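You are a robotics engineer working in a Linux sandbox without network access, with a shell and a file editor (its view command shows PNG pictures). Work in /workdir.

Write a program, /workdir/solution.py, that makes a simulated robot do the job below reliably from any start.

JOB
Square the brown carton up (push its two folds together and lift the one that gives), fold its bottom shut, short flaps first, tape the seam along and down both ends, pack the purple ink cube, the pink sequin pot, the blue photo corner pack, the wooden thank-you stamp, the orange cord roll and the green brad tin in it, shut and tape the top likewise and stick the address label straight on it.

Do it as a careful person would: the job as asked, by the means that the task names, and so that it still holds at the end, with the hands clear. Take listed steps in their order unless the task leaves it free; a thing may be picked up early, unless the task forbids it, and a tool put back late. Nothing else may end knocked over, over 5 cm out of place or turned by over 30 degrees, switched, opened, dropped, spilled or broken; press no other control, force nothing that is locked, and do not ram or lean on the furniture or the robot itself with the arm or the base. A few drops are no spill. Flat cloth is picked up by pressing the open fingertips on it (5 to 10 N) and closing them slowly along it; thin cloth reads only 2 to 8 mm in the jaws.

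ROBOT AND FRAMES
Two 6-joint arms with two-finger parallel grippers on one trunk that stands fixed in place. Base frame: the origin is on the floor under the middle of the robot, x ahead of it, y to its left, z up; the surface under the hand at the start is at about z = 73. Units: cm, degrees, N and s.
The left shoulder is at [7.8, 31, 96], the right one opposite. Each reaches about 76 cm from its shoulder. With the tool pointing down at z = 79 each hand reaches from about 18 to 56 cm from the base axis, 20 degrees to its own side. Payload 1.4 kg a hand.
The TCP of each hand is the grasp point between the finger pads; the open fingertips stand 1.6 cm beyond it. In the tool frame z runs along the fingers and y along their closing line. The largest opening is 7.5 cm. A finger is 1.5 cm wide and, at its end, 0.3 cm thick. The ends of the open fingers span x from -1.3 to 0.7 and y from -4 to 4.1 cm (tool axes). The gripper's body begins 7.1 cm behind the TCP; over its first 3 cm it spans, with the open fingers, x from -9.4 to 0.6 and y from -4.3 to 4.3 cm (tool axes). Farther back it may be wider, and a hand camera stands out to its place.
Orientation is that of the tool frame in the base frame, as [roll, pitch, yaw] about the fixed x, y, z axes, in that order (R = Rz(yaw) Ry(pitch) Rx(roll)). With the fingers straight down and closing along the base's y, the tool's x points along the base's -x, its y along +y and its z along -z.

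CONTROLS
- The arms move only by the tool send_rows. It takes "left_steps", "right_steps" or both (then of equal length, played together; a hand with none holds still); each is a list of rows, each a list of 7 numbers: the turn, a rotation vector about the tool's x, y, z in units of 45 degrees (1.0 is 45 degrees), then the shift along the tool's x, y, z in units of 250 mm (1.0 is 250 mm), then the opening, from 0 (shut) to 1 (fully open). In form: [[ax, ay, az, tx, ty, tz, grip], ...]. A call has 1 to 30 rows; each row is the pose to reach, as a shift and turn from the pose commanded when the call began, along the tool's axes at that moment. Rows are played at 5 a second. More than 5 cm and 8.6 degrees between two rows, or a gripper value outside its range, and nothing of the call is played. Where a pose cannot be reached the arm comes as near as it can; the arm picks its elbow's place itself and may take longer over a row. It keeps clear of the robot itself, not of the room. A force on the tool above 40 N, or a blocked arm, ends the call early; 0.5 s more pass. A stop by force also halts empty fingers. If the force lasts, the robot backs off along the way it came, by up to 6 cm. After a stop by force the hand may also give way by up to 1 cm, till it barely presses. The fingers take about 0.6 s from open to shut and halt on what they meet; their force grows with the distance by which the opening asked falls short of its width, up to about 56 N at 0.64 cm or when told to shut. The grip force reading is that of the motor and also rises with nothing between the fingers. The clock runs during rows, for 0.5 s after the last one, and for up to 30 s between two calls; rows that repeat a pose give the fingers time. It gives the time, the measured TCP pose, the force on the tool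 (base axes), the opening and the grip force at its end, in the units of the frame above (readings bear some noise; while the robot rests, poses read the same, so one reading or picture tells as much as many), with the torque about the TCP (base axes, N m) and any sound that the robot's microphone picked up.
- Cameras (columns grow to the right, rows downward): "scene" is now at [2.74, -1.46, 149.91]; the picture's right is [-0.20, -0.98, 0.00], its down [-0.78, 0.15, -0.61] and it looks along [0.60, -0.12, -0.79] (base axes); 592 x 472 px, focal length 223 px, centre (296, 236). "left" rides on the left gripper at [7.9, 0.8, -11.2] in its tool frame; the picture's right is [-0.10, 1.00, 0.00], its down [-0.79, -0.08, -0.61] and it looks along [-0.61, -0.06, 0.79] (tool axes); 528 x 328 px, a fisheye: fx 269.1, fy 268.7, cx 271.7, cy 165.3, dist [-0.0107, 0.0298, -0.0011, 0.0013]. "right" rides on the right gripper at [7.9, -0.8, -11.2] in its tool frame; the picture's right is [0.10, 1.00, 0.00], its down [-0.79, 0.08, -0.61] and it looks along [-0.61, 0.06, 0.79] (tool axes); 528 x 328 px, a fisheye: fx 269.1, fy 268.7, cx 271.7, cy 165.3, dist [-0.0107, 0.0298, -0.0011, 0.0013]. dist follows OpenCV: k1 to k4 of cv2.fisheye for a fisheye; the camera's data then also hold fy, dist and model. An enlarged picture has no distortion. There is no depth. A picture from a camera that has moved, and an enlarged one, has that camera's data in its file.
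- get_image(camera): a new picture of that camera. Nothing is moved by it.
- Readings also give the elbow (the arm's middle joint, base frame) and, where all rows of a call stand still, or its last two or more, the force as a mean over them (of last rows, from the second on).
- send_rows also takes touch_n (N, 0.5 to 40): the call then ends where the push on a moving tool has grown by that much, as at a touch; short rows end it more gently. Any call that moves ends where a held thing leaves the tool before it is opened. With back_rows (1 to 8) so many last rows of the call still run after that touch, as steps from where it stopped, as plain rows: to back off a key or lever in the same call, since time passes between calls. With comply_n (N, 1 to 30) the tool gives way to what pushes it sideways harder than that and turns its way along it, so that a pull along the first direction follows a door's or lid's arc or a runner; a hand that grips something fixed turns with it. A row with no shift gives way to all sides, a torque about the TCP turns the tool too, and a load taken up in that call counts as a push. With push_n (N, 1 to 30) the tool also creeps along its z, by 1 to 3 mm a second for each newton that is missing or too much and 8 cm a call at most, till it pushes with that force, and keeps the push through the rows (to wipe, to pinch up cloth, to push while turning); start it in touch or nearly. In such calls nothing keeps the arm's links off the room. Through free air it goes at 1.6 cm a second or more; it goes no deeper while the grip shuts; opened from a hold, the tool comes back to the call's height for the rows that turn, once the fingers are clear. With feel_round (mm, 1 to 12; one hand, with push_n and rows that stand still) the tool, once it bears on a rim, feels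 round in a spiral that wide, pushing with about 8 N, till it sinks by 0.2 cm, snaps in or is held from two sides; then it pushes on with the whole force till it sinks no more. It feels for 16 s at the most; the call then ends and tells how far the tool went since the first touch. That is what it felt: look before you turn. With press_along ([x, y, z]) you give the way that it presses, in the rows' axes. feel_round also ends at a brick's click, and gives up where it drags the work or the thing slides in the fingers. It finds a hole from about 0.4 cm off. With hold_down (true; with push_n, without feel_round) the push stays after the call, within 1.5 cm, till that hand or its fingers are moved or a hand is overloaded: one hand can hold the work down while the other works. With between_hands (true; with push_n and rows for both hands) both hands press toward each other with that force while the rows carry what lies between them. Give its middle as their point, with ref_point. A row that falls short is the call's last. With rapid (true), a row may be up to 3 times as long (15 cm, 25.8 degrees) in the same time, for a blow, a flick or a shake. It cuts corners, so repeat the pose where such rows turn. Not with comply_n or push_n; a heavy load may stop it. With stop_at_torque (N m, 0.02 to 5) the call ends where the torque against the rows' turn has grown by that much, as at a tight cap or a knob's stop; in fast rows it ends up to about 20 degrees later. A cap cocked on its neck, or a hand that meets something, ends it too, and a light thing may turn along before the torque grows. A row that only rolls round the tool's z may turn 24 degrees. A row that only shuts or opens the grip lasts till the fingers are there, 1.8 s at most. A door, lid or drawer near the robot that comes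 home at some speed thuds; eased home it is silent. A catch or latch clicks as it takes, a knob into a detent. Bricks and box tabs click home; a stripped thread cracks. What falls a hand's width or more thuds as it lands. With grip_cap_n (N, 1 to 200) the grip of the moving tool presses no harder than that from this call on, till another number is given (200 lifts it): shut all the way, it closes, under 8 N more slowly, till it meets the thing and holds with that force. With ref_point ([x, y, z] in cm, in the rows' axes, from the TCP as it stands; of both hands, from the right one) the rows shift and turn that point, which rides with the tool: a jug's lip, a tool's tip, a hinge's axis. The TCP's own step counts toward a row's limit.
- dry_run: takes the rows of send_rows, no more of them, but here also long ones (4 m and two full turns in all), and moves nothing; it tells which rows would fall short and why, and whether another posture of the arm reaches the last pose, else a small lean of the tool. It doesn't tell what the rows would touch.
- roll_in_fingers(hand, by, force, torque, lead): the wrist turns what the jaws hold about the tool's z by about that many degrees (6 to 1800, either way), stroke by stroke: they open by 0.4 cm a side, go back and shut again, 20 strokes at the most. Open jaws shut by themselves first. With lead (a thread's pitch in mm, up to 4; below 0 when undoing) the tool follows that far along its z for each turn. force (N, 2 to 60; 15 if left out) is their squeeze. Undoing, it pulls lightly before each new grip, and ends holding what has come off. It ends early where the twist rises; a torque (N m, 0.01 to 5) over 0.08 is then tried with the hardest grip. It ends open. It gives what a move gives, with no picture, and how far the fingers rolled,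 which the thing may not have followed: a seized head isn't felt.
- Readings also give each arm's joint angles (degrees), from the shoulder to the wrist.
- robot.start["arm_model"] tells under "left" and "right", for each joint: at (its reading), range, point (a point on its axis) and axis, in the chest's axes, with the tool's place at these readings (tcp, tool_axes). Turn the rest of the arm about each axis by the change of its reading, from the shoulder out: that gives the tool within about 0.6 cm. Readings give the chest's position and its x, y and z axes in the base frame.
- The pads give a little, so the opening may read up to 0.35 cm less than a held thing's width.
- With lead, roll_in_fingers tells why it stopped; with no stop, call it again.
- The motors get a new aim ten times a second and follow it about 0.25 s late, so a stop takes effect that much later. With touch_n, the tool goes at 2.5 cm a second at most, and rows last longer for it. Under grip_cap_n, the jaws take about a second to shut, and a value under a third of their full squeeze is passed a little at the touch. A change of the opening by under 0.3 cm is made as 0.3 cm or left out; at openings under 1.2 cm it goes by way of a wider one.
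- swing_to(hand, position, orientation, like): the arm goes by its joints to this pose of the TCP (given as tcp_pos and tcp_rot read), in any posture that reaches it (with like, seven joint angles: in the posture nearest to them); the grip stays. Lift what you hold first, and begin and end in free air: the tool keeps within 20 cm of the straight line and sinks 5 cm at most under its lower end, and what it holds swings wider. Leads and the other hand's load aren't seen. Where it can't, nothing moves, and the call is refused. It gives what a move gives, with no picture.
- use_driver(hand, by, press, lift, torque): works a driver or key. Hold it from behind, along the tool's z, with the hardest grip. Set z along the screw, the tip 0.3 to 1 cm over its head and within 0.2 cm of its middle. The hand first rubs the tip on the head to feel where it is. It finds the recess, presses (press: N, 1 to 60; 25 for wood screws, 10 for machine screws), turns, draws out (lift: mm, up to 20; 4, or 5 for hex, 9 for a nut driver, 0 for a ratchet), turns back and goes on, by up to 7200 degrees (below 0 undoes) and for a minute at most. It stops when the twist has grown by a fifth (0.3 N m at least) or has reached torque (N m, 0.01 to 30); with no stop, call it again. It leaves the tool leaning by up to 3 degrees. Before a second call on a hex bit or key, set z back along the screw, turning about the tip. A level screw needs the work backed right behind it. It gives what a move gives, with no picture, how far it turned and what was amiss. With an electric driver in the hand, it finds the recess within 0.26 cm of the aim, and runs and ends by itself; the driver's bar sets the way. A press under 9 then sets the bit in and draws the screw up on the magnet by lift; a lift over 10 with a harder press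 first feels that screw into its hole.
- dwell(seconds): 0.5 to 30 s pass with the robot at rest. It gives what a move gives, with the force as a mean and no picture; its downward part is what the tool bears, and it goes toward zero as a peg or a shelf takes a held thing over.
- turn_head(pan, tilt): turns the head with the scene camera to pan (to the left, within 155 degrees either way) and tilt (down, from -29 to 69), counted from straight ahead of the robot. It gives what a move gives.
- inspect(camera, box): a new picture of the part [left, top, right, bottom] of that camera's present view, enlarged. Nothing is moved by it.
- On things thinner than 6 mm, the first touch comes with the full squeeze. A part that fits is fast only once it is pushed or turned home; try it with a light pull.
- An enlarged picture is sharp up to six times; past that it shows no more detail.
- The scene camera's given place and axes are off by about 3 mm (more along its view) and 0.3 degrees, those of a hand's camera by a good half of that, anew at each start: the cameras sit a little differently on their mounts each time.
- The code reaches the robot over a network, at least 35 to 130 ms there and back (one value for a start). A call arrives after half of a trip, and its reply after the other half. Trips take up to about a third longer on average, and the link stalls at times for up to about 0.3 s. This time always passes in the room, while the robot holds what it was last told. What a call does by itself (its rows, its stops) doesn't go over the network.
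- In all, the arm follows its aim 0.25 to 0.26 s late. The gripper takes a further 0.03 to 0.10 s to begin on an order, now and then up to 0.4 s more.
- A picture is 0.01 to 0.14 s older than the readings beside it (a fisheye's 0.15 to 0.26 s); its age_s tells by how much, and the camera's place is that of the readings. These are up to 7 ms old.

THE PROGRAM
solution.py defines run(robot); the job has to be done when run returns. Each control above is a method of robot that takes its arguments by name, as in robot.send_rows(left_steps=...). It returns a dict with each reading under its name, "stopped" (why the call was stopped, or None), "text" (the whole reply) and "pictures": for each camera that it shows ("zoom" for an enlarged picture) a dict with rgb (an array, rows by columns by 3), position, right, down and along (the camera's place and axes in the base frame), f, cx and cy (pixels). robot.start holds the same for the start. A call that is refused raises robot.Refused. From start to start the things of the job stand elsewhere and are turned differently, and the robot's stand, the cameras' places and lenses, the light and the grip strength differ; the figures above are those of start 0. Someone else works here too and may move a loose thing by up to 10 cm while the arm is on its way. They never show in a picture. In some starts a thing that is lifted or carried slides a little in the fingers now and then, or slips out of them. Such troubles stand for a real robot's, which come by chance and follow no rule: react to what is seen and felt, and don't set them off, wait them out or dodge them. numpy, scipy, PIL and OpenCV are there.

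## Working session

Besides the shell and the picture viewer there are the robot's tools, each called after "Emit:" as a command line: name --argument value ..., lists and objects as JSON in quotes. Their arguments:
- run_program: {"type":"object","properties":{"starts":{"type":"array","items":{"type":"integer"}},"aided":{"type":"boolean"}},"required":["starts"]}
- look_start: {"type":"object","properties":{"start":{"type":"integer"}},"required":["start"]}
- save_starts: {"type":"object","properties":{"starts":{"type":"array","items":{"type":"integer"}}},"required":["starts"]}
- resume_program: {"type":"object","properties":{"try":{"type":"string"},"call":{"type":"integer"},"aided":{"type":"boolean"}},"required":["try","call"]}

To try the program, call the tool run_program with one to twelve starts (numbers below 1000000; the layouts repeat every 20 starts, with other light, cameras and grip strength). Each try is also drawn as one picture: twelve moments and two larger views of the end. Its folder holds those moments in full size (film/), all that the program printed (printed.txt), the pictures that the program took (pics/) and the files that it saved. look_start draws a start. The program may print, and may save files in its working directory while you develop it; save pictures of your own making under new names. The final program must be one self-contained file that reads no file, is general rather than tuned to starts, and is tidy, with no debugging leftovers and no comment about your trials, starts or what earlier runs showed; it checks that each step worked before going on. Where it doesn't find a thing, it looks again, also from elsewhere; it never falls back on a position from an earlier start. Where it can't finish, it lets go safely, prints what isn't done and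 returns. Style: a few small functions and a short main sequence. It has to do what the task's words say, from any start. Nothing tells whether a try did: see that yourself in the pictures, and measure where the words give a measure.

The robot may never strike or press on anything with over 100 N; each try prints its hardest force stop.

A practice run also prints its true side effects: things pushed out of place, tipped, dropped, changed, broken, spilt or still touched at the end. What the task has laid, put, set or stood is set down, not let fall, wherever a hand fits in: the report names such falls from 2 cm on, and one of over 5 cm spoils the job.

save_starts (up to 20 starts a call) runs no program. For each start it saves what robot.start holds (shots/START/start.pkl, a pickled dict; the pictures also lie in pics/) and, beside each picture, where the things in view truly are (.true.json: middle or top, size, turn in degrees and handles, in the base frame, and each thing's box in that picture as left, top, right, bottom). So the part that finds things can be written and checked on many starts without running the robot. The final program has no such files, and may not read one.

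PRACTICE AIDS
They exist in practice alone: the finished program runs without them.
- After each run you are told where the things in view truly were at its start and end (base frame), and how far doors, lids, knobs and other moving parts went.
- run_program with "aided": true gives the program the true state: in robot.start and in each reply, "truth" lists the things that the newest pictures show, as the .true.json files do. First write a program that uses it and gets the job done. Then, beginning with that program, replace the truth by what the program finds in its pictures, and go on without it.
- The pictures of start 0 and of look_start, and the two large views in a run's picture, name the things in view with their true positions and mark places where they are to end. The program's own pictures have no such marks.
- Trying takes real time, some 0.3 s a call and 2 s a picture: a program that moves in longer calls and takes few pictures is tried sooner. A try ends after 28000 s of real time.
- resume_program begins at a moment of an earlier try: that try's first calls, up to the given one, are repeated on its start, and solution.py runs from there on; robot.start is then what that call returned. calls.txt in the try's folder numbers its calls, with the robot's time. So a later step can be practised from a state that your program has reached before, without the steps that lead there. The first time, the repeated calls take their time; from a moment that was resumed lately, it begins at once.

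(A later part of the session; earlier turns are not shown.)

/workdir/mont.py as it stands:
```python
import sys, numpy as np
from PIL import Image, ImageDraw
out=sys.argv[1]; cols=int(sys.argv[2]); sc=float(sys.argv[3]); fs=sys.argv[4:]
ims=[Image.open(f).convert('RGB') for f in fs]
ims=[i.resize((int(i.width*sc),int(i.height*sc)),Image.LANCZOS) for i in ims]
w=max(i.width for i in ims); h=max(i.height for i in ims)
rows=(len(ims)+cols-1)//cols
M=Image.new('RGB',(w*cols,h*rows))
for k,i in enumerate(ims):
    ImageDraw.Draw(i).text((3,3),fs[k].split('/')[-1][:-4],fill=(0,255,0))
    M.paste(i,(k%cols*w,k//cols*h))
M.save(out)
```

```bash
cd /workdir && cat aid.py cam.py see.py box.py
```

```text
from core import *
import os, re, json, pickle
np.set_printoptions(precision=2, suppress=True, linewidth=170)
CALLS=[0]
def note(*a):
    print(f'[{CALLS[0]}]', *[(np.round(x,1) if isinstance(x,(float,np.ndarray)) else x) for x in a])
def check_rows(rows):
    for h,r in rows.items():
        q,m=inverse(h,np.array([x[0] for x in r]),np.array([x[1] for x in r]))
        if m[1:].min()<.4: note('REACH',h,m.argmin(),len(m),r[m.argmin()][0],q[m.argmin()].round())
_call=Arms.call
TRUTH={}
AIMS={}; LAST={}
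def _c(self,name,**k):
    r=_call(self,name,**k); CALLS[0]+=1
    if r.get('stopped') or 'out of reach' in r.get('text',''): AIMS[CALLS[0]]=({h:self.pose(h) for h in HANDS},dict(self.grip))
    else: AIMS[CALLS[0]]=(dict(self.aim),dict(self.grip))
    pickle.dump(AIMS,open('aims.pkl','wb'))
    if r.get('truth'): TRUTH.update({t['name']:t for t in r['truth']}); TRUTH['_now']={t['name']:t for t in r['truth']}
    return r
Arms.call=_c
def start_no(): return int(re.findall(r'start(\d+)',os.getcwd())[-1])
def state(tag=''):
    s=[]
    for k,t in TRUTH.get('_now',{}).items():
        if 'carton' in k:
            n=''.join(w[0] for w in k.split()[2:]) or 'C'
            if n=='i': pass
            elif 'now' in t:
                if abs(t['now'])>1.5 and n not in('bw','rw','lw'): s.append(f"{n}={t['now']:.0f}")
            else: s.append(f"C{t['centre']} yaw{t['yaw']:.0f} tilt{t['tilt']}")
    note(tag,' '.join(s),'w',wall_angle())
def show(arms,tag,*hands,at=np.zeros(3)):
    for h in hands or HANDS:
        p,R=arms.pose(h); pc,Rc=arms.aim[h]
        note(tag,h[0],arms.point(h,at),'err',p-pc,'rerr',Rotation.from_matrix(R@Rc.T).as_rotvec(degrees=True),'F',arms.force(h),'o',arms.opening(h))
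def true_carton(turns,carton_class):
    T=TRUTH['_now']; t=T['brown carton']; yaw=wrap(t['yaw']+90,180); C=rot(Z,yaw)
    o=np.array(t['centre'])+C@rot(Y,90*turns)@[0,0,7.65]
    return carton_class(o[0],o[1],yaw,turns,wall_angle())
def wall_angle():
    T=TRUTH['_now']
    for k in ('left','right'):
        if f'brown carton {k} wall' in T: return T[f'brown carton {k} wall']['now']
    return 180-T['brown carton back wall']['now'] if 'brown carton back wall' in T else 90.0
def extra(r):
    return [l for l in r['text'].split('\n') if not re.match(r'(time_s|left|right|chest|head pan|truth|stops so|\s*$|\s*[\[{])',l)]
from core import *


# ---------------------------------------------------------------- cameras

def project(picture, points):
    """Pixels (column, row) of points in the base frame, in a picture without distortion."""
    d = points - picture["position"]
    across = np.stack([d @ picture["right"], d @ picture["down"]], -1)
    return vec(picture["cx"], picture["cy"]) + picture["f"] * across / (d @ picture["along"])[..., None]


def at_height(picture, pixels, z):
    """The points at height z that these pixels show."""
    across = (pixels - vec(picture["cx"], picture["cy"])) / picture["f"]
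    rays = across @ np.array([picture["right"], picture["down"]]) + picture["along"]
    return picture["position"] + rays * (z - picture["position"][2]) / rays[..., 2:]


def corners(middle, half, axes=np.eye(3)):
    return middle + (np.array(list(itertools.product((-1, 1), repeat=3))) * half) @ axes.T


class Eye:
    """The head camera, aimed at the table."""

    def __init__(self, arms):
        self.arms = arms
        arms.call("turn_head", pan=-15, tilt=55)
        self.whole = arms.call("get_image", camera="scene")["pictures"]["scene"]

    def look(self, points):
        """An enlarged picture that holds these points."""
        size = vec(*self.whole["rgb"].shape[1::-1])
        pixels = project(self.whole, points)
        low, high = pixels.min(0), pixels.max(0)
        half = size * np.clip(((high - low) / size).max(), 1 / 6, 1) / 2
        middle = np.clip((low + high) / 2, half, size - half)
        box = np.concatenate([middle - half, middle + half]).round().astype(int).tolist()
        return self.arms.call("inspect", camera="scene", box=box)["pictures"]["zoom"]
from cam import *


# ---------------------------------------------------------------- finding things

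def shades(picture):
    """Images of log brightness, warmth (red over blue) and greenness."""
    red, green, blue = np.log(cv2.GaussianBlur(picture["rgb"].astype(np.float32), (0, 0), .8) + 4).transpose(2, 0, 1)
    return green, red - blue, green - (red + blue) / 2


def sample(image, pixels):
    return ndimage.map_coordinates(image, np.moveaxis(pixels[..., ::-1], -1, 0), order=1, mode="nearest")


def search(score, guess, spread, first=4000, rounds=12):
    """The parameters near guess with the best score(parameters, coarseness), and that score."""
    random = np.random.default_rng(0)
    tried = guess + random.uniform(-1, 1, (first, len(guess))) * spread
    for coarseness in np.geomspace(1, .15, rounds):
        scores = score(tried, coarseness)
        best = tried[np.argsort(-scores)[:20]]
        width = np.minimum(best.std(0), np.asarray(spread) * .2) + np.asarray(spread) * .01 * coarseness
        others = best[random.integers(0, 20, 300) * random.integers(0, 2, 300)]
        tried = np.concatenate([best, others + random.normal(size=others.shape) * width * random.random((300, 1)) * 2])
    return best[0], score(best[:1], .5)[0]


def find_rectangle(picture, image, z, half, guess, spread, sides=(0, 1, 2, 3), band=1.6, first=12000):
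    """(x, y, yaw) of a level rectangle that is higher in the image than its surroundings by 1, and how well it fits."""
    outward = np.repeat(vec(-X, Y, X, -Y)[list(sides)], 12, 0)
    outline = (outward + np.cross(Z, outward) * np.tile(np.linspace(-.9, .9, 12), len(sides))[:, None]) * (*half, 0)

    def score(poses, coarseness):
        places = np.column_stack([poses[:, :2], np.full(len(poses), z)])[:, None]
        inner, outer = (sample(image, project(picture, places + (outline + s * band * coarseness * outward)
                                              @ rot(Z, -poses[:, 2]))) for s in (-1, 1))
        return np.tanh(inner - outer).mean(1)

    return search(score, guess, spread, first)


def blobs(mask, least):
    """The pixels (column, row) of each connected part of the mask, the largest first."""
    labels, count = ndimage.label(ndimage.binary_opening(mask))
    sizes = np.bincount(labels.ravel(), minlength=2)[1:]
    return [np.argwhere(labels == i + 1)[:, ::-1].astype(float) for i in np.argsort(-sizes) if sizes[i] >= least]


def find_gun(picture):
    """Origin and axes of the tape gun on the table, from its teal hub and handle."""
    _, warmth, greenness = shades(picture)
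    scale = picture["f"] / np.linalg.norm(at_height(picture, vec(296, 236), TABLE) - picture["position"])
    parts = blobs((warmth < -.55) & (greenness > .12), 6 * scale ** 2)
    for handle, hub in itertools.permutations(parts[:5], 2):
        outlines = [cv2.convexHull(at_height(picture, part, z)[:, :2].astype(np.float32))
                    for part, z in ((handle, TABLE + 3.0), (hub, TABLE + 5.4))]
        (middle, size, _), (centre, width, _) = (cv2.minAreaRect(outline) for outline in outlines)
        span = vec(*centre, 0) - vec(*middle, 0)
        if max(size) > 12 and 5 < min(width) <= max(width) < 9 and 11 < np.linalg.norm(span) < 15:
            axes = rot(Z, heading(span) - 11.4)
            return vec(*centre, TABLE) - axes @ vec(3.7, .85, 0), axes
    raise Failed("the tape gun is not in view")


def find_label(picture, guess, spread):
    """Middle and axes of the label on its feeder; x runs along the label, away from its free end."""
    (x, y, yaw), fit = find_rectangle(picture, shades(picture)[0] / .6, TABLE + 7.5, (5.7, 3.8), guess, spread, band=.9)
    if fit < .55:
        raise Failed("the label is not in view")
    return vec(x, y, TABLE + 7.5), rot(Z, yaw)


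class Room:
    """The table and the things round the carton."""

    def __init__(self, picture):
        light, warmth, _ = shades(picture)
        grid = np.stack(np.meshgrid(np.arange(15, 60, .25), np.arange(-70, 30), [TABLE], indexing="ij"), -1)[:, :, 0]
        profile = np.median(sample(light, project(picture, grid)), 1)
        self.edge = 16.3 + np.argmax(profile[4:] - profile[:-4]) / 4
        usual = np.percentile(sample(warmth, project(picture, grid[grid[:, 0, 0] > self.edge])), 40)
        self.gun = find_gun(picture)
        self.label = find_label(picture, vec(self.edge + 28, 12, 0), (14, 18, 35))
        (x, y, yaw), _ = find_rectangle(picture, -light / .6, TABLE + .8, (7.9, 11.6), vec(self.edge + 13, 16, 0), (12, 18, 35))
        self.tray = block((x, y, TABLE), (7.9, 11.6, 1), rot(Z, yaw))
        coolness = np.maximum(usual + .03 - warmth, 0) / .12
        (x, y, yaw), _ = find_rectangle(picture, coolness, TABLE, (2, 21), vec(self.edge + 42, -18, 0), (12, 22, 30), (0, 0, 0, 1, 3), 1.2)
        self.card = block(vec(x, y, TABLE + 14) + rot(Z, yaw) @ vec(5, 0, 0), (5, 23, 15), rot(Z, yaw) @ rot(Y, 8))
        self.flat = find_rectangle(picture, warmth / .15, TABLE + .9, (12.6, 18.4), vec(self.edge + 18, -24, 0), (14, 18, 45))
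        self.packed = False

    def blocks(self):
        """What the arms have to keep clear of, but for the carton."""
        (label, along), (tray, half, across) = self.label, self.tray
        things = [block((self.edge + 50, 0, TABLE - 10), (51, 100, 10)), block((0, 0, 84), (16.5, 45, 5)),
                  block((80, 66, 100), (50, 20, 50)), self.card,
                  block(label + along @ vec(2.6, 0, -3.8), (5.9, 6, 3.8), along), block(label, (5.7, 3.8, .1), along),
                  self.tray, block(tray, (6.1, 10, 1 if self.packed else 3.4), across)]
        if self.gun:
            origin, axes = self.gun
            things += [block(origin + axes @ vec(3.7, .85, 2.7), (5, 2.1, 2.8), axes @ rot(Z, a)) for a in (0, 45, 90, 135)]
            things += [block(origin + axes @ vec(-8.9, -1.7, 2.9), (6.5, 1.2, 1.7), axes),
                       block(origin + axes @ vec(12, -2.5, 2.8), (4.5, 1.5, 2.8), axes @ rot(Z, -55))]
        return things
from see import *


# ---------------------------------------------------------------- the carton

LONG, WIDE, HIGH, FLAP, CARD = 22.0, 15.0, 10.1, 7.5, .35


class Carton:
    """The carton on the table: x runs away from the robot, y along its long walls, z up from the table."""

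    def __init__(self, x, y, yaw, turns=0, angle=90.0):
        self.foot, self.yaw, self.axes = vec(x, y, TABLE), yaw, rot(Z, yaw)
        self.turns, self.angle = turns, angle
        self.rim = HIGH + FLAP * (turns == 1)

    def at(self, x, y, z):
        return self.foot + self.axes @ vec(x, y, z)

    def box(self, low, high):
        low, high = vec(*low), vec(*high)
        return block(self.at(*(low + high) / 2), (high - low) / 2, self.axes)

    def blocks(self):
        """The room that the carton takes with its flaps open."""
        depth, height = ((12.6, 15.7), (7.9, 25.2), (12.6, 15.7), (7.9, 18.4))[self.turns]
        return [self.box((-depth, -11.4, 0), (depth, 11.4, height))]
```

```bash
cd /workdir && cat job.py tape.py dj.py tdev.py t1.py mk.sh last.sh
```

```text
from box import *


# ---------------------------------------------------------------- squaring the carton up

TIP = vec(-.25, 0, 1.6)
CORNER = vec(.5, 0, 1.6)
PAD = vec(.5, -3.75, 1.6)


def placed(point, axes, at):
    """The tool pose that puts the tool's point `at` on this point."""
    return point - axes @ at, axes


def fold(angle, inward=0.0):
    """Where the right fold is, from the middle of the lowest wall, when the walls stand at this angle."""
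    return vec(0, -LONG / 2 - (WIDE - inward) * cos(angle), CARD + (WIDE - inward) * sin(angle))


def hold_heights(arms, **heights):
    for _ in range(4):
        errors = {hand: height - arms.pose(hand)[0][2] for hand, height in heights.items()}
        if max(map(abs, errors.values())) > .07:
            arms.shift(**{hand: error * Z for hand, error in errors.items()})


def take_folds(job, carton):
    """Stand a fingertip on the table beside each fold of the flat carton."""
    arms, blocks = job.arms, job.room.blocks()
    flat = carton.box((-12.6, -26, 0), (12.6, 11, 1.2))

    def left(x, lean, pitch, twist):
        axes = tool(carton.yaw + twist, -lean, pitch)
        return [placed(carton.at(x, y, 0), axes, CORNER) for y in (12.6, 10.3)]

    def right(pitch, twist):
        axes = tool(carton.yaw + twist, 16, pitch)
        return [placed(carton.at(x, 0, 0) + carton.axes @ shift, axes, PAD) for shift in (-27.6 * Y, fold(90), fold(145))]

    x, *rest = easiest("left", ((0, -2, -3.5), (35, 28), (20, 30, 40, 50), (0, -12, 12, 24)), left, 0, blocks,
                       lambda x, lean, pitch, twist: abs(twist) / 3 - x - lean + abs(pitch - 30) / 5, room=2)
    goals = {"left": (*left(x, *rest)[0], 0)}
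    goals["right"] = (*right(*easiest("right", ((20, 30, 40), (0, -12, 12)), right, 1, blocks,
                                      lambda pitch, twist: pitch / 3 + abs(twist)))[0], 1)
    arms.travel({hand: (p + 5 * Z, axes, grip) for hand, (p, axes, grip) in goals.items()}, blocks + [flat])
    arms.play({hand: [(p + 1.3 * Z, axes)] for hand, (p, axes, _) in goals.items()}, 2)
    arms.settle({hand: (p + 1.1 * Z, axes) for hand, (p, axes, _) in goals.items()}, .3)
    return x, {hand: arms.touch_down(hand) for hand in HANDS}


def pop_open(job, carton, floor, level):
    """Push the folds together at the height of their hinges and lift the right one; whether it gave."""
    arms, along = job.arms, carton.axes @ Y
    hold_heights(arms, left=floor["left"] + .25, right=floor["right"] + level)
    arms.shift(.5, left=-1.8 * along, right=.3 * along)
    arms.shift(left=-.5 * Z)

    def lag():
        p, axes = arms.aim["right"]
        return (p + axes @ PAD - arms.point("right", PAD)) @ along

    free = lag()
    for _ in range(10):
        arms.shift(right=.5 * along)
        if lag() - free > .6:
            break
    start, axes = arms.aim["right"]

    def pushing(angle, by):
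        return start + carton.axes @ (fold(angle) - fold(2)) + by * along, axes

    path = [pushing(angle, np.interp(angle, (2, 17, 45), (0, 5, 2.5))) for angle in range(5, 57, 4)]
    for part in (path[:4], path[4:8], path[8:]):
        arms.play({"right": part}, 1.5)
        note(wall_angle(), TRUTH["brown carton inside"]["top"][2], arms.force("right"), arms.point("right", PAD)[2])
    for angle in (60, 66, None):
        span = np.linalg.norm(arms.point("right", PAD) - arms.point("left", CORNER))
        note("span", span, arms.force("right"))
        if span < 34.5:
            return pushing
        if angle:
            path.append(pushing(angle, 2.5))
            arms.play({"right": path[-1:]}, 1.5)
    arms.play({"right": path[::-1] + [pushing(2, -2.5)]}, 1.5)
    return None


def lean_over(job, carton, start, end):
    """With a fingertip bearing on the top of the lying carton, lean its walls from start to end and let them back."""
    arms, step = job.arms, 4.5 * np.sign(end - start)
    axes, lowest = arms.aim["right"][1], arms.point("right", PAD)[2] - WIDE * (sin(start) - sin(end))
    way_back = []
    for angle in np.arange(start, end + 3 * step, step):
        wall = carton.axes @ vec(0, -cos(angle), sin(angle))
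        way_back.insert(0, (arms.aim["right"][0] + wall * (1 + abs(end - angle) / 40), axes))
        easing = np.clip((arms.force("right") @ wall - 7) / 25, -.2, .5)
        arms.shift(right=carton.axes @ (fold(angle + step) - fold(angle)) + easing * wall)
        note("lean", angle + step, wall_angle(), arms.force("right"), arms.point("right", PAD)[2] - lowest)
        if arms.point("right", PAD)[2] < lowest + .35:
            break
    arms.call("dwell", seconds=20)
    state()
    arms.play({"right": way_back + [(way_back[-1][0] + 4 * Z, axes)]}, 1.5)


def square_up(job):
    arms = job.arms
    carton = job.find_carton(0)
    x, floor = take_folds(job, carton)
    pushing = pop_open(job, carton, floor, .8)
    if not pushing:
        raise Failed("the carton does not open")
    along = carton.axes @ Y
    slide = np.clip(carton.at(0, 11, 0)[1] + 12, 0, 10)
    arms.play({"right": [pushing(66, .8)], "left": [(arms.aim["left"][0] + 2 * Z, arms.aim["left"][1])]}, 1.5)
    note(floor, arms.pose("left")[0], arms.aim["left"][0]); state()
    foot, axes = arms.aim["left"]
    paths = {"left": [], "right": []}
    for t in np.linspace(0, 1, 9)[1:]:
        p, turned = pushing(66 + 32 * t, .8 - .4 * t)
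        paths["right"].append((p - slide * t * along - .3 * t * Z, turned))
        paths["left"].append((foot - slide * t * along + t * Z, axes))
    arms.play(paths)
    show(arms, "98", "right", at=PAD); state()
    for _ in range(4):
        if arms.force("right")[2] < 5:
            arms.shift(right=-.25 * Z)
    show(arms, "press", "right", at=PAD); state()
    arms.shift(left=axes @ vec(0, 0, -8) + 6 * Z)
    arms.park(job.room.blocks() + [carton.box((-13, -22, 0), (13, 14 - slide, 16))], "left")
    state()
    lean_over(job, carton, 95, 134)
    state()


# ---------------------------------------------------------------- turning the carton over

HEEL = vec(-1, 0, 1.6)
MIDDLE = (CARD + WIDE / 2, FLAP + HIGH / 2, CARD + WIDE / 2, (CARD + HIGH) / 2)
SQUEEZE = 12.0


def cone(spread, swing):
    """A tool that points to the right, but for a spread toward ahead (swing 0) or down (swing 90)."""
    slant = vec(cos(swing), 0, -sin(swing))
    z, x = sin(spread) * slant - cos(spread) * Y, cos(spread) * slant + sin(spread) * Y
    return np.column_stack([x, np.cross(z, x), z])


def stand_up(job, carton, goal):
    """Pinch the upper flap of the carton's open end, lift it, and roll the carton onto its other end as goal."""
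    arms, blocks = job.arms, job.room.blocks()
    height, depth = 1.5 * CARD + WIDE, MIDDLE[goal.turns] + HIGH / 2
    first = carton.at(-HIGH / 2, 0, height)
    rolling = [goal.at(*(rot(Y, tilt) @ vec(-depth, 0, height) - (WIDE / 2 + CARD) * X)) for tilt in (65, 72, 78, 84, 90)]
    top = TABLE + np.hypot(depth, height) + 1.3
    hinges = [first]
    for t, rise in ((.15, .4), (.3, .75), (.5, 1), (.75, 1), (1, .9)):
        hinges.append((first + (rolling[0] - first) * t) * (1, 1, 0) + Z * (first[2] + (top - first[2]) * rise))
    hinges += rolling
    yaws = np.interp(range(11), (0, 5), (carton.yaw, goal.yaw))

    def poses(spread, swing, y):
        swings = np.interp(range(11), (0, 2, 5, 6, 10), (swing, swing + 5, 76, 77, 86))
        path = [placed(hinge + rot(Z, yaw) @ (rot(Y, angle) @ vec(-4.3, y, 0)), rot(Z, yaw) @ cone(spread, angle), TIP)
                for hinge, yaw, angle in zip(hinges, yaws, swings)]
        edge, slant = carton.at(-HIGH / 2 - FLAP, y, height + .7), carton.axes @ rot(Y, swing) @ X
        return [placed(edge + deep * slant, path[0][1], TIP) for deep in (-3, 3.2)] + path

    path = poses(*easiest("left", ((40, 50, 60, 70), (20, 28, 36), (0, 2.5, 5)), poses, .8, blocks,
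                          lambda spread, swing, y: abs(spread - 50) / 5 + swing / 2 + y))
    arms.travel({"left": (*path[0], .8)}, blocks + carton.blocks())
    arms.settle({"left": path[0]}, .3)
    sag = arms.aim["left"][0] - path[0][0]
    path = [(p + sag, axes) for p, axes in path]
    arms.play({"left": path[1:2]}, 1.5)
    job.look(carton)
    arms.play({"left": [(*path[1], .4), (*path[2], .1), (*path[2], 0), (*path[2], 0)]}, 1)
    note(arms.opening("left")); state()
    for part in (path[3:5], path[5:8], path[8:9], path[9:]):
        arms.play({"left": part}, 1.5, 4)
        note(arms.force("left")); state()
    p, axes = path[-1]
    arms.play({"left": [(p, axes, .5), (p + goal.axes @ vec(-.8, 0, .6), axes, .9),
                        (p + goal.axes @ vec(-1, 0, 1.2), axes, .9), (p + goal.axes @ vec(-.5, 0, 6), axes, .9)]}, 1.5)
    state()
    arms.park(blocks + goal.blocks(), "left")


def quarter_turn(job, carton, goal):
    """Take the carton by its end walls, turn it about its long axis and set it down as goal.

    The two tips of the open left hand turn it, while it pivots on the tip of the shut right hand."""
    arms, blocks = job.arms, job.room.blocks()
    start, end = carton.at(0, 0, MIDDLE[carton.turns]), goal.at(0, 0, MIDDLE[goal.turns])
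    spot, grip = ((vec(0, 0, 2.8), 1), (vec(-2.8, 0, 0), 1), (vec(-1.8, 0, 2.8), .7))[carton.turns]
    stations = []
    for lift, t in [(0, 0), (1.5, 0)] + [(1.5, t) for t in np.linspace(0, 1, 13)[1:]] + [(-.3, 1)]:
        middle, axes = start + (end - start) * t, rot(Z, carton.yaw + (goal.yaw - carton.yaw) * t)
        middle[2] = TABLE + lift + MIDDLE[carton.turns] * cos(90 * t) + MIDDLE[goal.turns] * sin(90 * t)
        stations.append((middle + axes @ rot(Y, 90 * t) @ spot, axes, t))

    def left(spread, swing):
        return [placed(p + axes @ Y * (LONG / 2 + CARD), axes @ cone(spread, swing + 90 * t), HEEL) for p, axes, t in stations]

    def right(lean, pitch):
        return [placed(p - axes @ Y * (LONG / 2 + CARD), axes @ tool(0, lean, pitch), TIP) for p, axes, _ in stations]

    paths = {"left": left(*easiest("left", ((14, 17, 20), range(30, 61, 5)), left, grip, blocks,
                                   lambda spread, swing: abs(swing - 45) / 10 + spread)),
             "right": right(*easiest("right", ((48,), range(0, 51, 10)), right, 0, blocks, lambda lean, pitch: abs(pitch - 15) / 5))}

    def inward(hand, i):
        return -SIDE[hand] * stations[i][1] @ Y

    def holding(depth, *steps):
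        return {hand: [braced(hand, paths[hand][i][0] + depth * inward(hand, i), paths[hand][i][1], (SQUEEZE * inward(hand, i), TIP))
                       for i in steps] for hand in HANDS}

    def push(i):
        return -np.mean([arms.force(hand) @ inward(hand, i) for hand in HANDS])

    arms.travel({hand: (*path[0], grip * (hand == "left")) for hand, path in holding(-6, 0).items()}, blocks + carton.blocks())
    for depth in (-3, *np.arange(-1.2, 1.7, .4)):
        arms.play(holding(depth, 0), 1.2)
        if push(0) > SQUEEZE - .7:
            break
    note("depth", depth, push(0)); state()
    for steps in ((1,), (2, 3), (4, 5, 6), (7, 8, 9), (10, 11, 12, 13), (14,)):
        arms.play(holding(depth, *steps), 2, 5)
        note(depth, push(steps[-1]), arms.force("left"), arms.force("right")); state()
        depth += np.clip((SQUEEZE - push(steps[-1])) / 8, -.3, .5)
    arms.play(holding(-6, -1), 1.2)
    state()
    arms.park(blocks + goal.blocks())


# ---------------------------------------------------------------- shutting an end

def on_flap(hinge, outward, angle, radius):
    """A point on the outer face of a flap that is folded by this angle."""
    return hinge + (CARD * cos(angle) - radius * sin(angle)) * outward + (radius * cos(angle) + CARD * sin(angle)) * Z


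def fold_short_flaps(job, carton):
    """Fold both short flaps in as far as they go and hold them there, so that they spring back to level."""
    arms, blocks = job.arms, job.room.blocks()
    rim = carton.rim
    long_flaps = [carton.box((s * 7.7 - .2, -11, 0), (s * 7.7 + .2, 11, rim + FLAP)) for s in (1, -1)]

    def arc(hand, pitch, angles=(-18, 90, 135)):
        outward = SIDE[hand] * carton.axes @ Y
        axes = tool(carton.yaw, -30 * SIDE[hand], pitch, 90 * SIDE[hand])
        return [placed(on_flap(carton.at(0, SIDE[hand] * LONG / 2, rim - CARD), outward, angle, 5.6), axes, TIP) for angle in angles]

    pitch = {hand: easiest(hand, ((0, 4, 8, 12, 16),), lambda pitch: arc(hand, pitch), .6, blocks + long_flaps,
                           lambda pitch: pitch * 2, room=1)[0] for hand in HANDS}
    arms.travel({hand: (*arc(hand, pitch[hand], [-35])[0], .6) for hand in HANDS}, blocks + carton.blocks())
    offsets = {hand: np.zeros(3) for hand in HANDS}
    for angle in (-20, -10, 0, 6, 12, 18, 24, 32, 40, 50, 60, 70, 80, 90, 100, 110, 118, 125, 130, 135, 140):
        arms.track({hand: arc(hand, pitch[hand], [angle])[0] for hand in HANDS}, dict.fromkeys(HANDS, TIP), offsets)
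        note(angle, arms.force("left"), arms.force("right"), offsets["left"], offsets["right"]); state()
        if max(np.linalg.norm(arms.force(hand)) for hand in HANDS) > 14:
            if angle < 120:
                raise Failed("the short flaps do not fold")
            break
    arms.call("dwell", seconds=20)
    arms.play({hand: arc(hand, pitch[hand], range(120, 29, -15)) for hand in HANDS}, 2)
    arms.shift(left=5 * Z, right=5 * Z)
    state()


def fold_long_flaps(job, carton):
    """Fold both long flaps down by the fingers' sloping sides, and leave the left finger lying across the seam."""
    arms, blocks = job.arms, job.room.blocks()
    tips = {"left": HEEL, "right": CORNER}
    axes = {"left": tool(carton.yaw, -48), "right": tool(carton.yaw, 40, 40)}

    def poses(angle, above=0):
        overhang, slope = np.interp(angle, (0, 30, 64), (3, 2.8, 1.3)), min(26, 90 - angle)
        x = (WIDE + CARD) / 2 - FLAP * sin(angle) + overhang * cos(slope)
        z = carton.rim + .3 + FLAP * cos(angle) - overhang * sin(slope) + above
        return {hand: placed(carton.at(-SIDE[hand] * x, SIDE[hand] * 3.5, z), axes[hand], tips[hand]) for hand in HANDS}

    arms.travel({hand: (*pose, 0) for hand, pose in poses(0, 4).items()}, blocks + carton.blocks())
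    offsets = {hand: np.zeros(3) for hand in HANDS}
    arms.track(poses(0, 1.5), tips, offsets)
    for angle in (0, 5, 10, 15, 20, 26, 33, 41, 50, 59, 68, 76, 83, 88, 90):
        arms.track(poses(angle), tips, offsets)
        note(angle, arms.force("left"), arms.force("right"), offsets["left"], offsets["right"]); state()
        if max(np.linalg.norm(arms.force(hand)) for hand in HANDS) > 22:
            if angle < 80:
                raise Failed("the long flaps do not fold")
            break
    job.look(carton)
    arms.shift(right=carton.axes @ vec(0, -3, 5))
    for _ in range(3):
        arms.track({"left": poses(90)["left"]}, tips, offsets)
        note(arms.force("left"), offsets["left"]); state()
from job import *


# ---------------------------------------------------------------- taping

GRIP_AXES, GRIP_PLACE = rot(Y, -18) @ DOWN @ rot(Z, 180), vec(-5.2, -1.7, 2.7)
ROLLER, ROLLER_RADIUS = vec(14.1, -5, 2.85), 1.25


def in_hand(point):
    """A point of the gun in the frame of the tool that holds it."""
    return GRIP_AXES.T @ (point - GRIP_PLACE)


GUN_BALLS = [(*in_hand(vec(x, y, 2.85)), r) for x, y, r in ((3.7, .85, 5.8), (13.5, -4.5, 2.8), (-10, -1.7, 1.8), (-14, -1.7, 1.8))]


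def take_gun(job, blocks):
    """Take the gun by its handle, close to the roll."""
    arms = job.arms
    for _ in range(4):
        origin, axes = job.room.gun = find_gun(job.eye.look(corners(job.room.gun[0] + 3 * Z, (24, 18, 3))))

        def poses(twist):
            turned = rot(Z, twist) @ axes @ GRIP_AXES
            return [(origin + axes @ GRIP_PLACE - back * turned @ Z, turned) for back in (6, 0)]

        above, down = poses(*easiest("right", (range(0, 25, 2),), poses, .8, blocks, lambda twist: twist * 3))
        arms.travel({"right": (*above, .8)}, blocks + job.room.blocks())
        arms.settle({"right": above})
        arms.shift(1.5, right=down[0] - above[0])
        arms.jaws(right=0)
        note("gun", arms.opening("right"))
        if 1.8 < arms.opening("right") < 2.7 and arms.shift(1, right=4 * Z) and arms.shift(1.5, right=6 * Z):
            job.room.gun = None
            return
        arms.jaws(right=.8)
        arms.shift(right=5 * Z)
        arms.park(blocks + job.room.blocks(), "right")
    raise Failed("the tape gun does not stay in the hand")


def gun_pose(carton, y, z, tilt):
    """The right hand's pose for the roller's middle at (y, z) over the seam, the gun's nose tilted ahead."""
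    axes = carton.axes @ rot(X, tilt) @ np.column_stack([-Z, -Y, -X]) @ GRIP_AXES
    return placed(carton.at(0, y, z), axes, in_hand(ROLLER))
from tape import *
class Job:
    def __init__(s,robot,run=None,resume=False):
        s.arms=Arms(robot)
        if resume:
            d=pickle.load(open(f'/workdir/rooms/{start_no()}.pkl','rb')); s.room=Room.__new__(Room); s.room.__dict__.update(d['room'])
            s.eye=Eye.__new__(Eye); s.eye.arms=s.arms; s.eye.whole=d['whole']
            TRUTH['_now']={t['name']:t for t in robot.start.get('truth') or []}
            s.arms.grip={h:(0. if s.arms.opening(h)<3 else min(1,s.arms.opening(h)/7.5)) for h in HANDS}
            CALLS[0]=resume
            f=f'/workdir/runs/{run}/aims.pkl'
            if os.path.exists(f):
                AIMS.update({k:v for k,v in pickle.load(open(f,'rb')).items() if k<=resume})
                s.arms.aim,s.arms.grip=map(dict,AIMS[resume])
            else: print('NO AIMS')
            return
        s.arms.park([block((50,0,63),(100,100,20))]); s.eye=Eye(s.arms)
        s.room=Room(s.eye.look(corners(vec(48,-15,73),(32,55,0))))
        pickle.dump(dict(room=s.room.__dict__,whole=s.eye.whole),open(f'/workdir/rooms/{start_no()}.pkl','wb'))
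    def find_carton(s,turns): return true_carton(turns,Carton)
    def look(s,c): s.eye.look(corners(c.at(0,0,11),(13,14,12))); state()
from dj import *
class Taper:
    def __init__(s,job,c,off):
        s.job,s.c,s.off=job,c,np.array(off,float); s.top=c.rim+.27
    def go(s,y,z,g,n=None,F=0,pic=False,x=0):
        arms,c=s.job.arms,s.c; at=in_hand(ROLLER)
        p,R=gun_pose(c,y,s.top+z,g); p=p+x*c.axes@X
        arms.play({'right':[(p+s.off,R)]},1)
        e=p+R@at-arms.point('right',at); f=arms.force('right')+4.2*Z
        if n is not None:
            n=c.axes@unit(vec(*n)); e=e-n*(e@n)+n*np.clip((f@n-F)/(6 if abs(n[2])<.5 else 12),-.6,.6)
        s.off=s.off+np.clip(.8*e,-.8,.8)
        note(y,z,g,'at',c.axes.T@(arms.point('right',at)-c.at(0,0,s.top)),'F',f,'off',s.off,extra(arms.reading) or '',end='') if 0 else None
        note(y,z,g,'at',c.axes.T@(arms.point('right',at)-c.at(0,0,s.top)),'F',f,'off',s.off,*extra(arms.reading),brief())
        if pic: s.job.eye.look(corners(c.at(0,y,s.top+z),(6,9,5)))
def brief():
    T=TRUTH['_now']; t=T.get('brown carton',{})
    return f"C{t.get('centre')} {t.get('yaw')} {t.get('tilt')} "+' '.join(f"{k.split()[2][0]}{t['now']:.0f}" for k,t in T.items() if 'flap' in k and k.split()[2] in('front','back') and t['now']>5)
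from tdev import *
def run(robot):
    job=Job(robot,'057_start1',137); arms=job.arms
    c=Carton(35.45,-17.75,-3,1); t=Taper(job,c,[1,1.6,1.2])
    t.go(-12,2,15); t.go(-11,3,15,pic=True); t.go(-9.5,3,15,pic=True); t.go(-9,2,15)
    for y in (-9,-9,-8,-7,-5,-3,-1): t.go(y,1.25,15,(0,0,1),9,y in(-8,-5,-1))
    job.eye.look(corners(c.at(0,-5,20),(13,14,12)))
#!/bin/bash
cat core.py aid.py cam.py see.py box.py job.py tape.py dj.py tdev.py "$@" | grep -v '^from \(base\|dev\|col\|core\|aid\|cam\|see\|job\|box\|tape\|tdev\|dj\) import' > /workdir/solution.py; cd /workdir; python3 -c "import solution"
#!/bin/bash
# last.sh run cols scale : montage of the zoom pictures taken after the resume point
d=$(ls -d /workdir/runs/$1_*|head -1); n=${4:-4}
python3 /workdir/mont.py /tmp/m.png $2 $3 $(ls $d/pics/*.png | tail -$n)
```

View /workdir/start0/pics/000_scene.png

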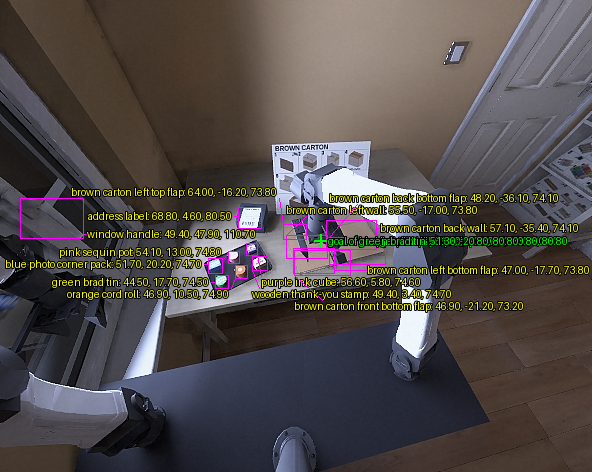

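```bash
cd /workdir && ls runs | tail -12 && ls runs/058_start1 runs/058_start1/pics | head -40 && cat runs/058_start1/printed.txt | tail -20 && ls pics | head -30 && ls shots
```

```text
047_start1
048_start0
049_start0
050_start1
051_start1
052_start1
053_start1
054_start1
055_start1
056_start1
057_start1
058_start1
runs/058_start1:
aims.pkl
calls.txt
film
film.png
pics
printed.txt
solution.py

runs/058_start1/pics:
173_zoom.json
173_zoom.png
175_zoom.json
175_zoom.png
181_zoom.json
181_zoom.png
184_zoom.json
184_zoom.png
187_zoom.json
187_zoom.png
188_zoom.json
188_zoom.png
[138] -12 2 15 at [ -0.2 -11.3   1.8] F [-0.2 -0.5 -1.6] off [1.1 1.  1.4] C[27.8, -17.2, 85.6] -93.0 90 f90 b83
[139] -11 3 15 at [ -0.4 -10.    3.3] F [-0.5  0.9 -1.8] off [1.4 0.2 1.1] C[27.8, -17.2, 85.6] -93.0 90 f90 b83
[141] -9.5 3 15 at [-0.2 -8.8  3.2] F [-0.7 -0.3  1.4] off [ 1.5 -0.3  1. ] C[27.8, -17.2, 85.6] -93.0 90 f90 b83
[143] -9 2 15 at [ 0.5 -8.6  2.6] F [ 0.  -1.4  4.6] off [ 1.1 -0.6  0.5] C[27.8, -17.2, 85.6] -93.0 90 f90 b86
[144] -9 1.2 15 at [ 0.9 -8.7  2.1] F [0.4 0.4 6.7] off [ 0.4 -0.8  0.3] heard: rip C[27.8, -17.2, 85.6] -93.0 90 f90 b90
[145] -9 1.2 15 at [ 0.5 -8.9  2.1] F [1.7 0.1 4.6] off [ 0.  -0.9  0. ] C[27.8, -17.2, 85.6] -93.0 90 f90 b90
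[146] -8 1.2 15 at [ 0.5 -8.2  2. ] F [ 0.1 -1.5  6.8] off [-0.4 -0.7 -0.1] heard: rip C[27.7, -17.2, 85.6] -93.0 90 f90 b90
[148] -7 1.2 15 at [ 0.4 -7.2  2. ] F [ 1.1 -1.4  5.6] off [-0.7 -0.5 -0.4] C[27.7, -17.2, 85.6] -93.0 90 f90 b90
[149] -5 1.2 15 at [ 0.2 -5.1  2. ] F [ 0.1 -1.8  8.3] off [-0.9 -0.4 -0.4] heard: rip C[27.7, -17.2, 85.6] -93.0 90 f90 b90
[151] -3 1.2 15 at [ 0.1 -2.8  2. ] F [ 1.1 -1.4  6.6] off [-1.  -0.6 -0.6] heard: rip C[27.7, -17.2, 85.6] -93.0 90 f90 b90
[152] -1 1.2 15 at [-0.1 -0.9  1.9] F [ 0.6 -1.5  6.2] off [-0.9 -0.7 -0.8] heard: rip C[27.7, -17.2, 85.6] -93.0 90 f90 b90
all0.png
all1.png
m.png
m2.png
0
1
10
11
12
13
14
15
16
17
18
19
2
3
4
5
6
7
8
9
```

```bash
cd /workdir && ls runs | head -12; ls runs/001*/pics runs/002*/pics runs/003*/pics | head -60
```

```text
002_start1
003_start10
004_start10
005_start16
006_start0
006_start1
006_start2
006_start3
006_start4
006_start5
006_start6
006_start7
runs/002_start1/pics:
000_left.json
000_left.png
000_right.json
000_right.png
000_scene.json
000_scene.png

runs/003_start10/pics:
000_left.json
000_left.png
000_right.json
000_right.png
000_scene.json
000_scene.pngls: cannot access 'runs/001*/pics': No such file or directory
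```

```bash
cd /workdir && ls runs/006_start0/pics runs/00[7-9]*/pics | head -80; ls runs | head -30
```

```text
runs/006_start0/pics:
000_left.json
000_left.png
000_right.json
000_right.png
000_scene.json
000_scene.png
004_scene.json
004_scene.png
005_zoom.json
005_zoom.png
006_zoom.json
006_zoom.png
007_zoom.json
007_zoom.png
008_zoom.json
008_zoom.png

runs/007_start8/pics:
000_left.json
000_left.png
000_right.json
000_right.png
000_scene.json
000_scene.png
003_scene.json
003_scene.png
006_scene.json
006_scene.png
007_zoom.json
007_zoom.png
010_scene.json
010_scene.png
011_zoom.json
011_zoom.png
014_scene.json
014_scene.png
015_zoom.json
015_zoom.png
018_scene.json
018_scene.png
019_zoom.json
019_zoom.png
022_scene.json
022_scene.png
023_zoom.json
023_zoom.png
026_scene.json
026_scene.png
027_zoom.json
027_zoom.png

runs/008_start8/pics:
000_left.json
000_left.png
000_right.json
000_right.png
000_scene.json
000_scene.png
001_scene.json
001_scene.png
008_scene.json
008_scene.png
009_zoom.json
009_zoom.png
012_zoom.json
012_zoom.png
014_zoom.json
014_zoom.png
017_zoom.json
017_zoom.png
019_zoom.json
019_zoom.png
021_zoom.json
021_zoom.png
024_zoom.json
024_zoom.png
027_zoom.json
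027_zoom.png

002_start1
003_start10
004_start10
005_start16
006_start0
006_start1
006_start2
006_start3
006_start4
006_start5
006_start6
006_start7
006_start8
006_start9
007_start8
008_start8
009_start2
010_start1
011_start11
012_start1
013_start1
014_start1
015_start1
016_start1
017_start1
017_start21
017_start41
018_start1
019_start1
020_start1
```

```bash
cd /workdir && python3 mont.py /tmp/m.png 2 1 runs/006_start0/pics/00[5-8]_zoom.png
```

```text
(no output)
```

View /tmp/m.png

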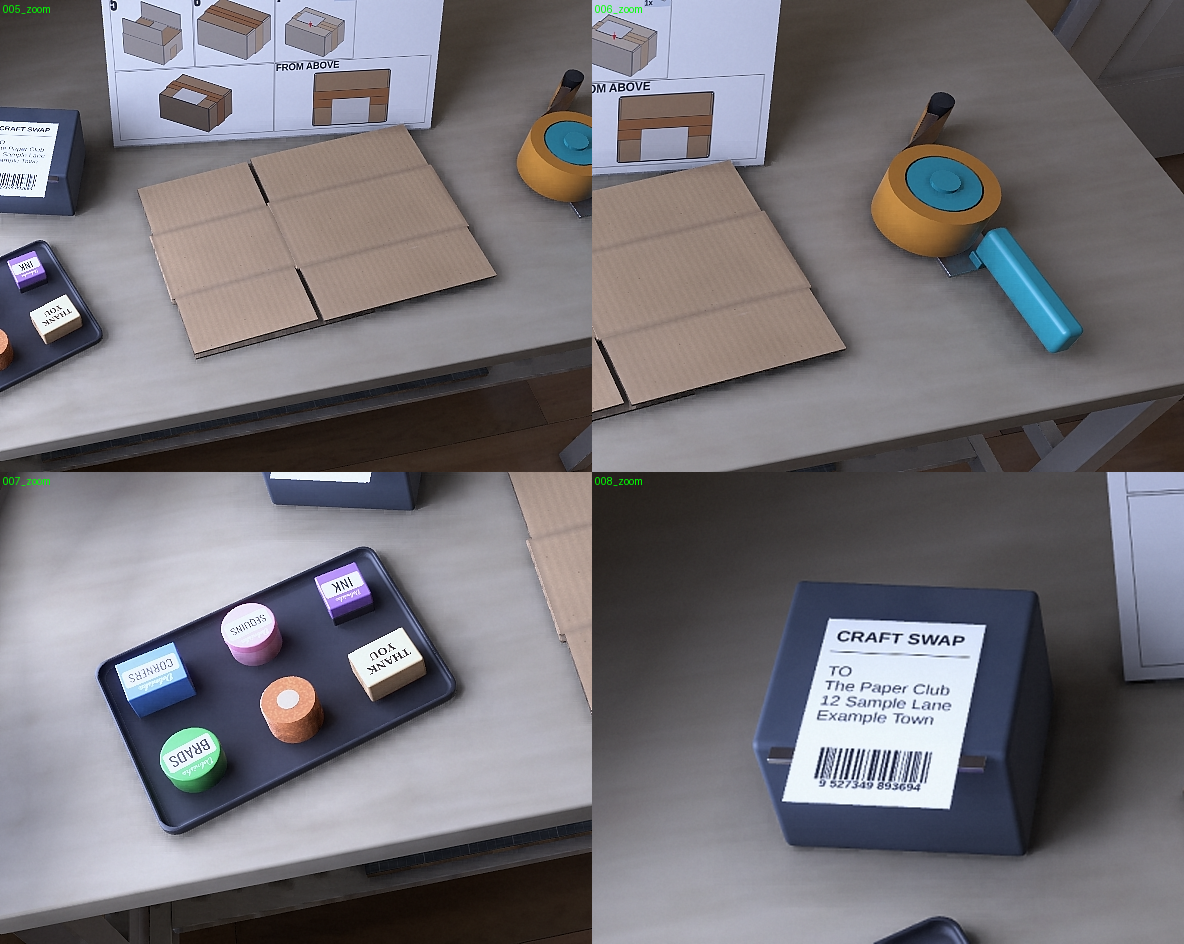

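```bash
cd /workdir && cat runs/057_start1/printed.txt | cut -c1-220; tail -12 runs/057_start1/solution.py; cat runs/056_start1/printed.txt | cut -c1-200 | tail -12; tail -16 runs/056_start1/solution.py
```

```text
[126] -14 -6.0 15 at [ -0.2 -14.1  -6. ] F [ 0.8 -1.7  0.7] off [ 1.3 -0.8  0.9] 
[126]  C[27.8, -17.2, 85.6] yaw-93 tilt90 lbf=90 fbf=90 bbf=83 rbf=90 w 88.4
[127] -13 -6.0 15 at [ -0.1 -13.2  -5.9] F [ 0.7 -0.4  0.5] off [ 1.4 -0.6  0.9] 
[127]  C[27.8, -17.2, 85.6] yaw-93 tilt90 lbf=90 fbf=90 bbf=83 rbf=90 w 88.4
[128] -12.6 -6.0 15 at [ -0.2 -12.6  -6.1] F [-0.1 -0.9  1.1] off [ 1.6 -0.2  1. ] 
[128]  C[27.8, -17.2, 85.6] yaw-93 tilt90 lbf=90 fbf=90 bbf=83 rbf=90 w 88.4
[129] -12.6 -6.0 15 at [ -0.  -12.1  -6.1] F [ 0.1 -1.6  0.4] off [1.6 0.1 1. ] 
[129]  C[27.8, -17.2, 85.6] yaw-93 tilt90 lbf=90 fbf=90 bbf=83 rbf=90 w 88.4
[130] -12.6 -6.0 15 at [ -0.  -11.9  -6.1] F [ 0.  -1.7 -1.1] off [1.6 0.4 1.1] 
[130]  C[27.8, -17.2, 85.6] yaw-93 tilt90 lbf=90 fbf=90 bbf=83 rbf=90 w 88.4
[131] -12.6 -5.0 15 at [  0.2 -11.8  -5.1] F [ 0.2 -0.6 -1.1] off [1.5 0.9 1.2] 
[131]  C[27.8, -17.2, 85.6] yaw-93 tilt90 lbf=90 fbf=90 bbf=83 rbf=90 w 88.4
[133] -12.6 -3.5 15 at [  0.2 -11.8  -3.5] F [ 0.1 -0.4 -0.5] off [1.4 1.3 1.2] 
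[133]  C[27.8, -17.2, 85.6] yaw-93 tilt90 lbf=90 fbf=90 bbf=83 rbf=90 w 88.4
[134] -12.6 -2.0 15 at [  0.3 -11.7  -2.1] F [-0.4 -1.6 -0.4] off [1.2 1.7 1.2] 
[134]  C[27.8, -17.2, 85.6] yaw-93 tilt90 lbf=90 fbf=90 bbf=83 rbf=90 w 88.4
[136] -12.6 -0.5 15 at [  0.1 -11.7  -0.6] F [-1.  -1.5 -1.6] off [1.1 2.  1.4] 
[136]  C[27.8, -17.2, 85.6] yaw-93 tilt90 lbf=90 fbf=90 bbf=83 rbf=90 w 88.4
[137] -12.3 0.6 15 at [  0.1 -11.7   0.6] F [-0.8 -4.   0. ] off [1.  2.  1.1] 
[137]  C[27.8, -17.2, 85.6] yaw-93 tilt90 lbf=90 fbf=90 bbf=83 rbf=90 w 88.4
[138] -11.7 1.3 12 at [  0.2 -11.1   1.4] F [-0.2 -1.8 -0.1] off [0.8 1.7 0.7] 
[138]  C[27.8, -17.2, 85.6] yaw-93 tilt90 lbf=90 fbf=90 bbf=83 rbf=90 w 88.4
[140] -10.5 1.2 10 at [  0.4 -11.    1.2] F [-0.7 -5.1  4.8] off [0.5 2.1 0.4] 
[140]  C[27.8, -17.2, 85.6] yaw-93 tilt90 lbf=90 fbf=90 bbf=83 rbf=90 w 88.4
[141] -9 1.2 10 at [  0.8 -10.8   1.1] F [-1.  -5.5  6.8] off [-0.1  2.9  0.3] 
[141]  C[27.8, -17.2, 85.6] yaw-93 tilt90 lbf=90 fbf=90 bbf=83 rbf=90 w 88.4
[142] -7 1.2 10 at [  0.8 -10.4   1.1] F [ 0.3 -8.   7.3] off [-0.6  3.7  0.1] 
[142]  C[27.8, -17.2, 85.6] yaw-93 tilt90 lbf=90 fbf=90 bbf=83 rbf=90 w 88.7
[144] -5 1.2 10 at [ 0.5 -9.5  1.1] F [  0.2 -10.3   7.3] off [-0.8  4.5  0. ] 
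[144]  C[27.8, -17.1, 85.6] yaw-93 tilt90 lbf=90 fbf=90 bbf=83 rbf=90 w 89.9
[145] -3 1.2 10 at [ 0.  -8.9  0.7] F [  0.4 -12.   10.6] off [-0.5  5.3  0.1] 
[145]  C[27.6, -17.1, 85.6] yaw-93 tilt90 lbf=90 fbf=90 bbf=83 rbf=90 w 89.8
            n=c.axes@unit(vec(*n)); e=e-n*(e@n)+n*np.clip((f@n-F)/(6 if abs(n[2])<.5 else 12),-.6,.6)
        off=off+np.clip(.8*e,-.8,.8)
        note(y,round(z-top,1),g,'at',c.axes.T@(arms.point('right',at)-c.at(0,0,top)),'F',f,'off',off,extra(arms.reading) or ''); state()
        if pic: job.eye.look(corners(c.at(0,y,z),(6,7,5)))
    go(-14,top-6,15); go(-13,top-6,15)
    for i in range(3): go(-12.6,top-6,15,(0,-1,0),4)
    go(-12.6,top-5,15,(0,-1,0),4,True)
    for z in (-3.5,-2,-.5): go(-12.6,top+z,15,(0,-1,0),4,z==-2)
    go(-12.3,top+.6,15,(0,-1,.5),4)
    go(-11.7,top+1.3,12,(0,-.5,1),5,True)
    for y in (-10.5,-9,-7,-5,-3): go(y,top+1.25,10,(0,0,1),9,y in(-7,-3))
    job.eye.look(corners(c.at(0,-5,20),(13,14,12)))
[110] easiest right (20,) margin 4.0 gap 19.2
[114] gun 2.2
(array([-44.26, -33.4 , 144.76,   2.91,  46.58,  -1.48]), np.float64(30.24161978939526))
[121] g r [ 34.6 -33.7  84.9] err [-0.5  0.2 -1.2] rerr [ 1.7  2.6 -0.6] F [-0.5 -0.4 -2.7] o 2.2
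{'right': array([ 1.2 , -0.81,  0.92])}
{'name': 'teal tape gun', 'centre': [34.4, -42.6, 95.8], 'size': [30.7, 12.5, 5.8], 'yaw': 90.0, 'tilt': 89, 'foot_top_z': [79.3, 112.3], 'handles': [[34.6, -43.3, 105.3]]}
    def look(s,c): s.eye.look(corners(c.at(0,0,11),(13,14,12))); state()
def run(robot):
    job=Job(robot,'053_start1',109); arms=job.arms
    c=job.find_carton(1); box=[c.box((-8,-11.5,0),(8,11.5,18))]
    take_gun(job,box)
    blocks=job.room.blocks()+box
    top=c.rim+.27
    goal=gun_pose(c,-16,top-6,15); print(inverse('right',*goal))
    arms.travel({'right':(*goal,0)},blocks,GUN_BALLS)
    off={'right':np.zeros(3)}; at={'right':in_hand(ROLLER)}
    for _ in range(3): arms.track({'right':goal},at,off)
    show(arms,'g','right',at=in_hand(ROLLER)); print(off)
    job.eye.look(corners(c.at(0,-10,20),(13,14,12))); print(TRUTH['_now'].get('teal tape gun'))
    arms.call('get_image',camera='right')
    arms.call('get_image',camera='left')
    job.eye.look(corners(c.at(0,-14,12),(4,4,4)))
```

```bash
cd /workdir && ./last.sh 058 3 0.8 6
```

```text
(no output)
```

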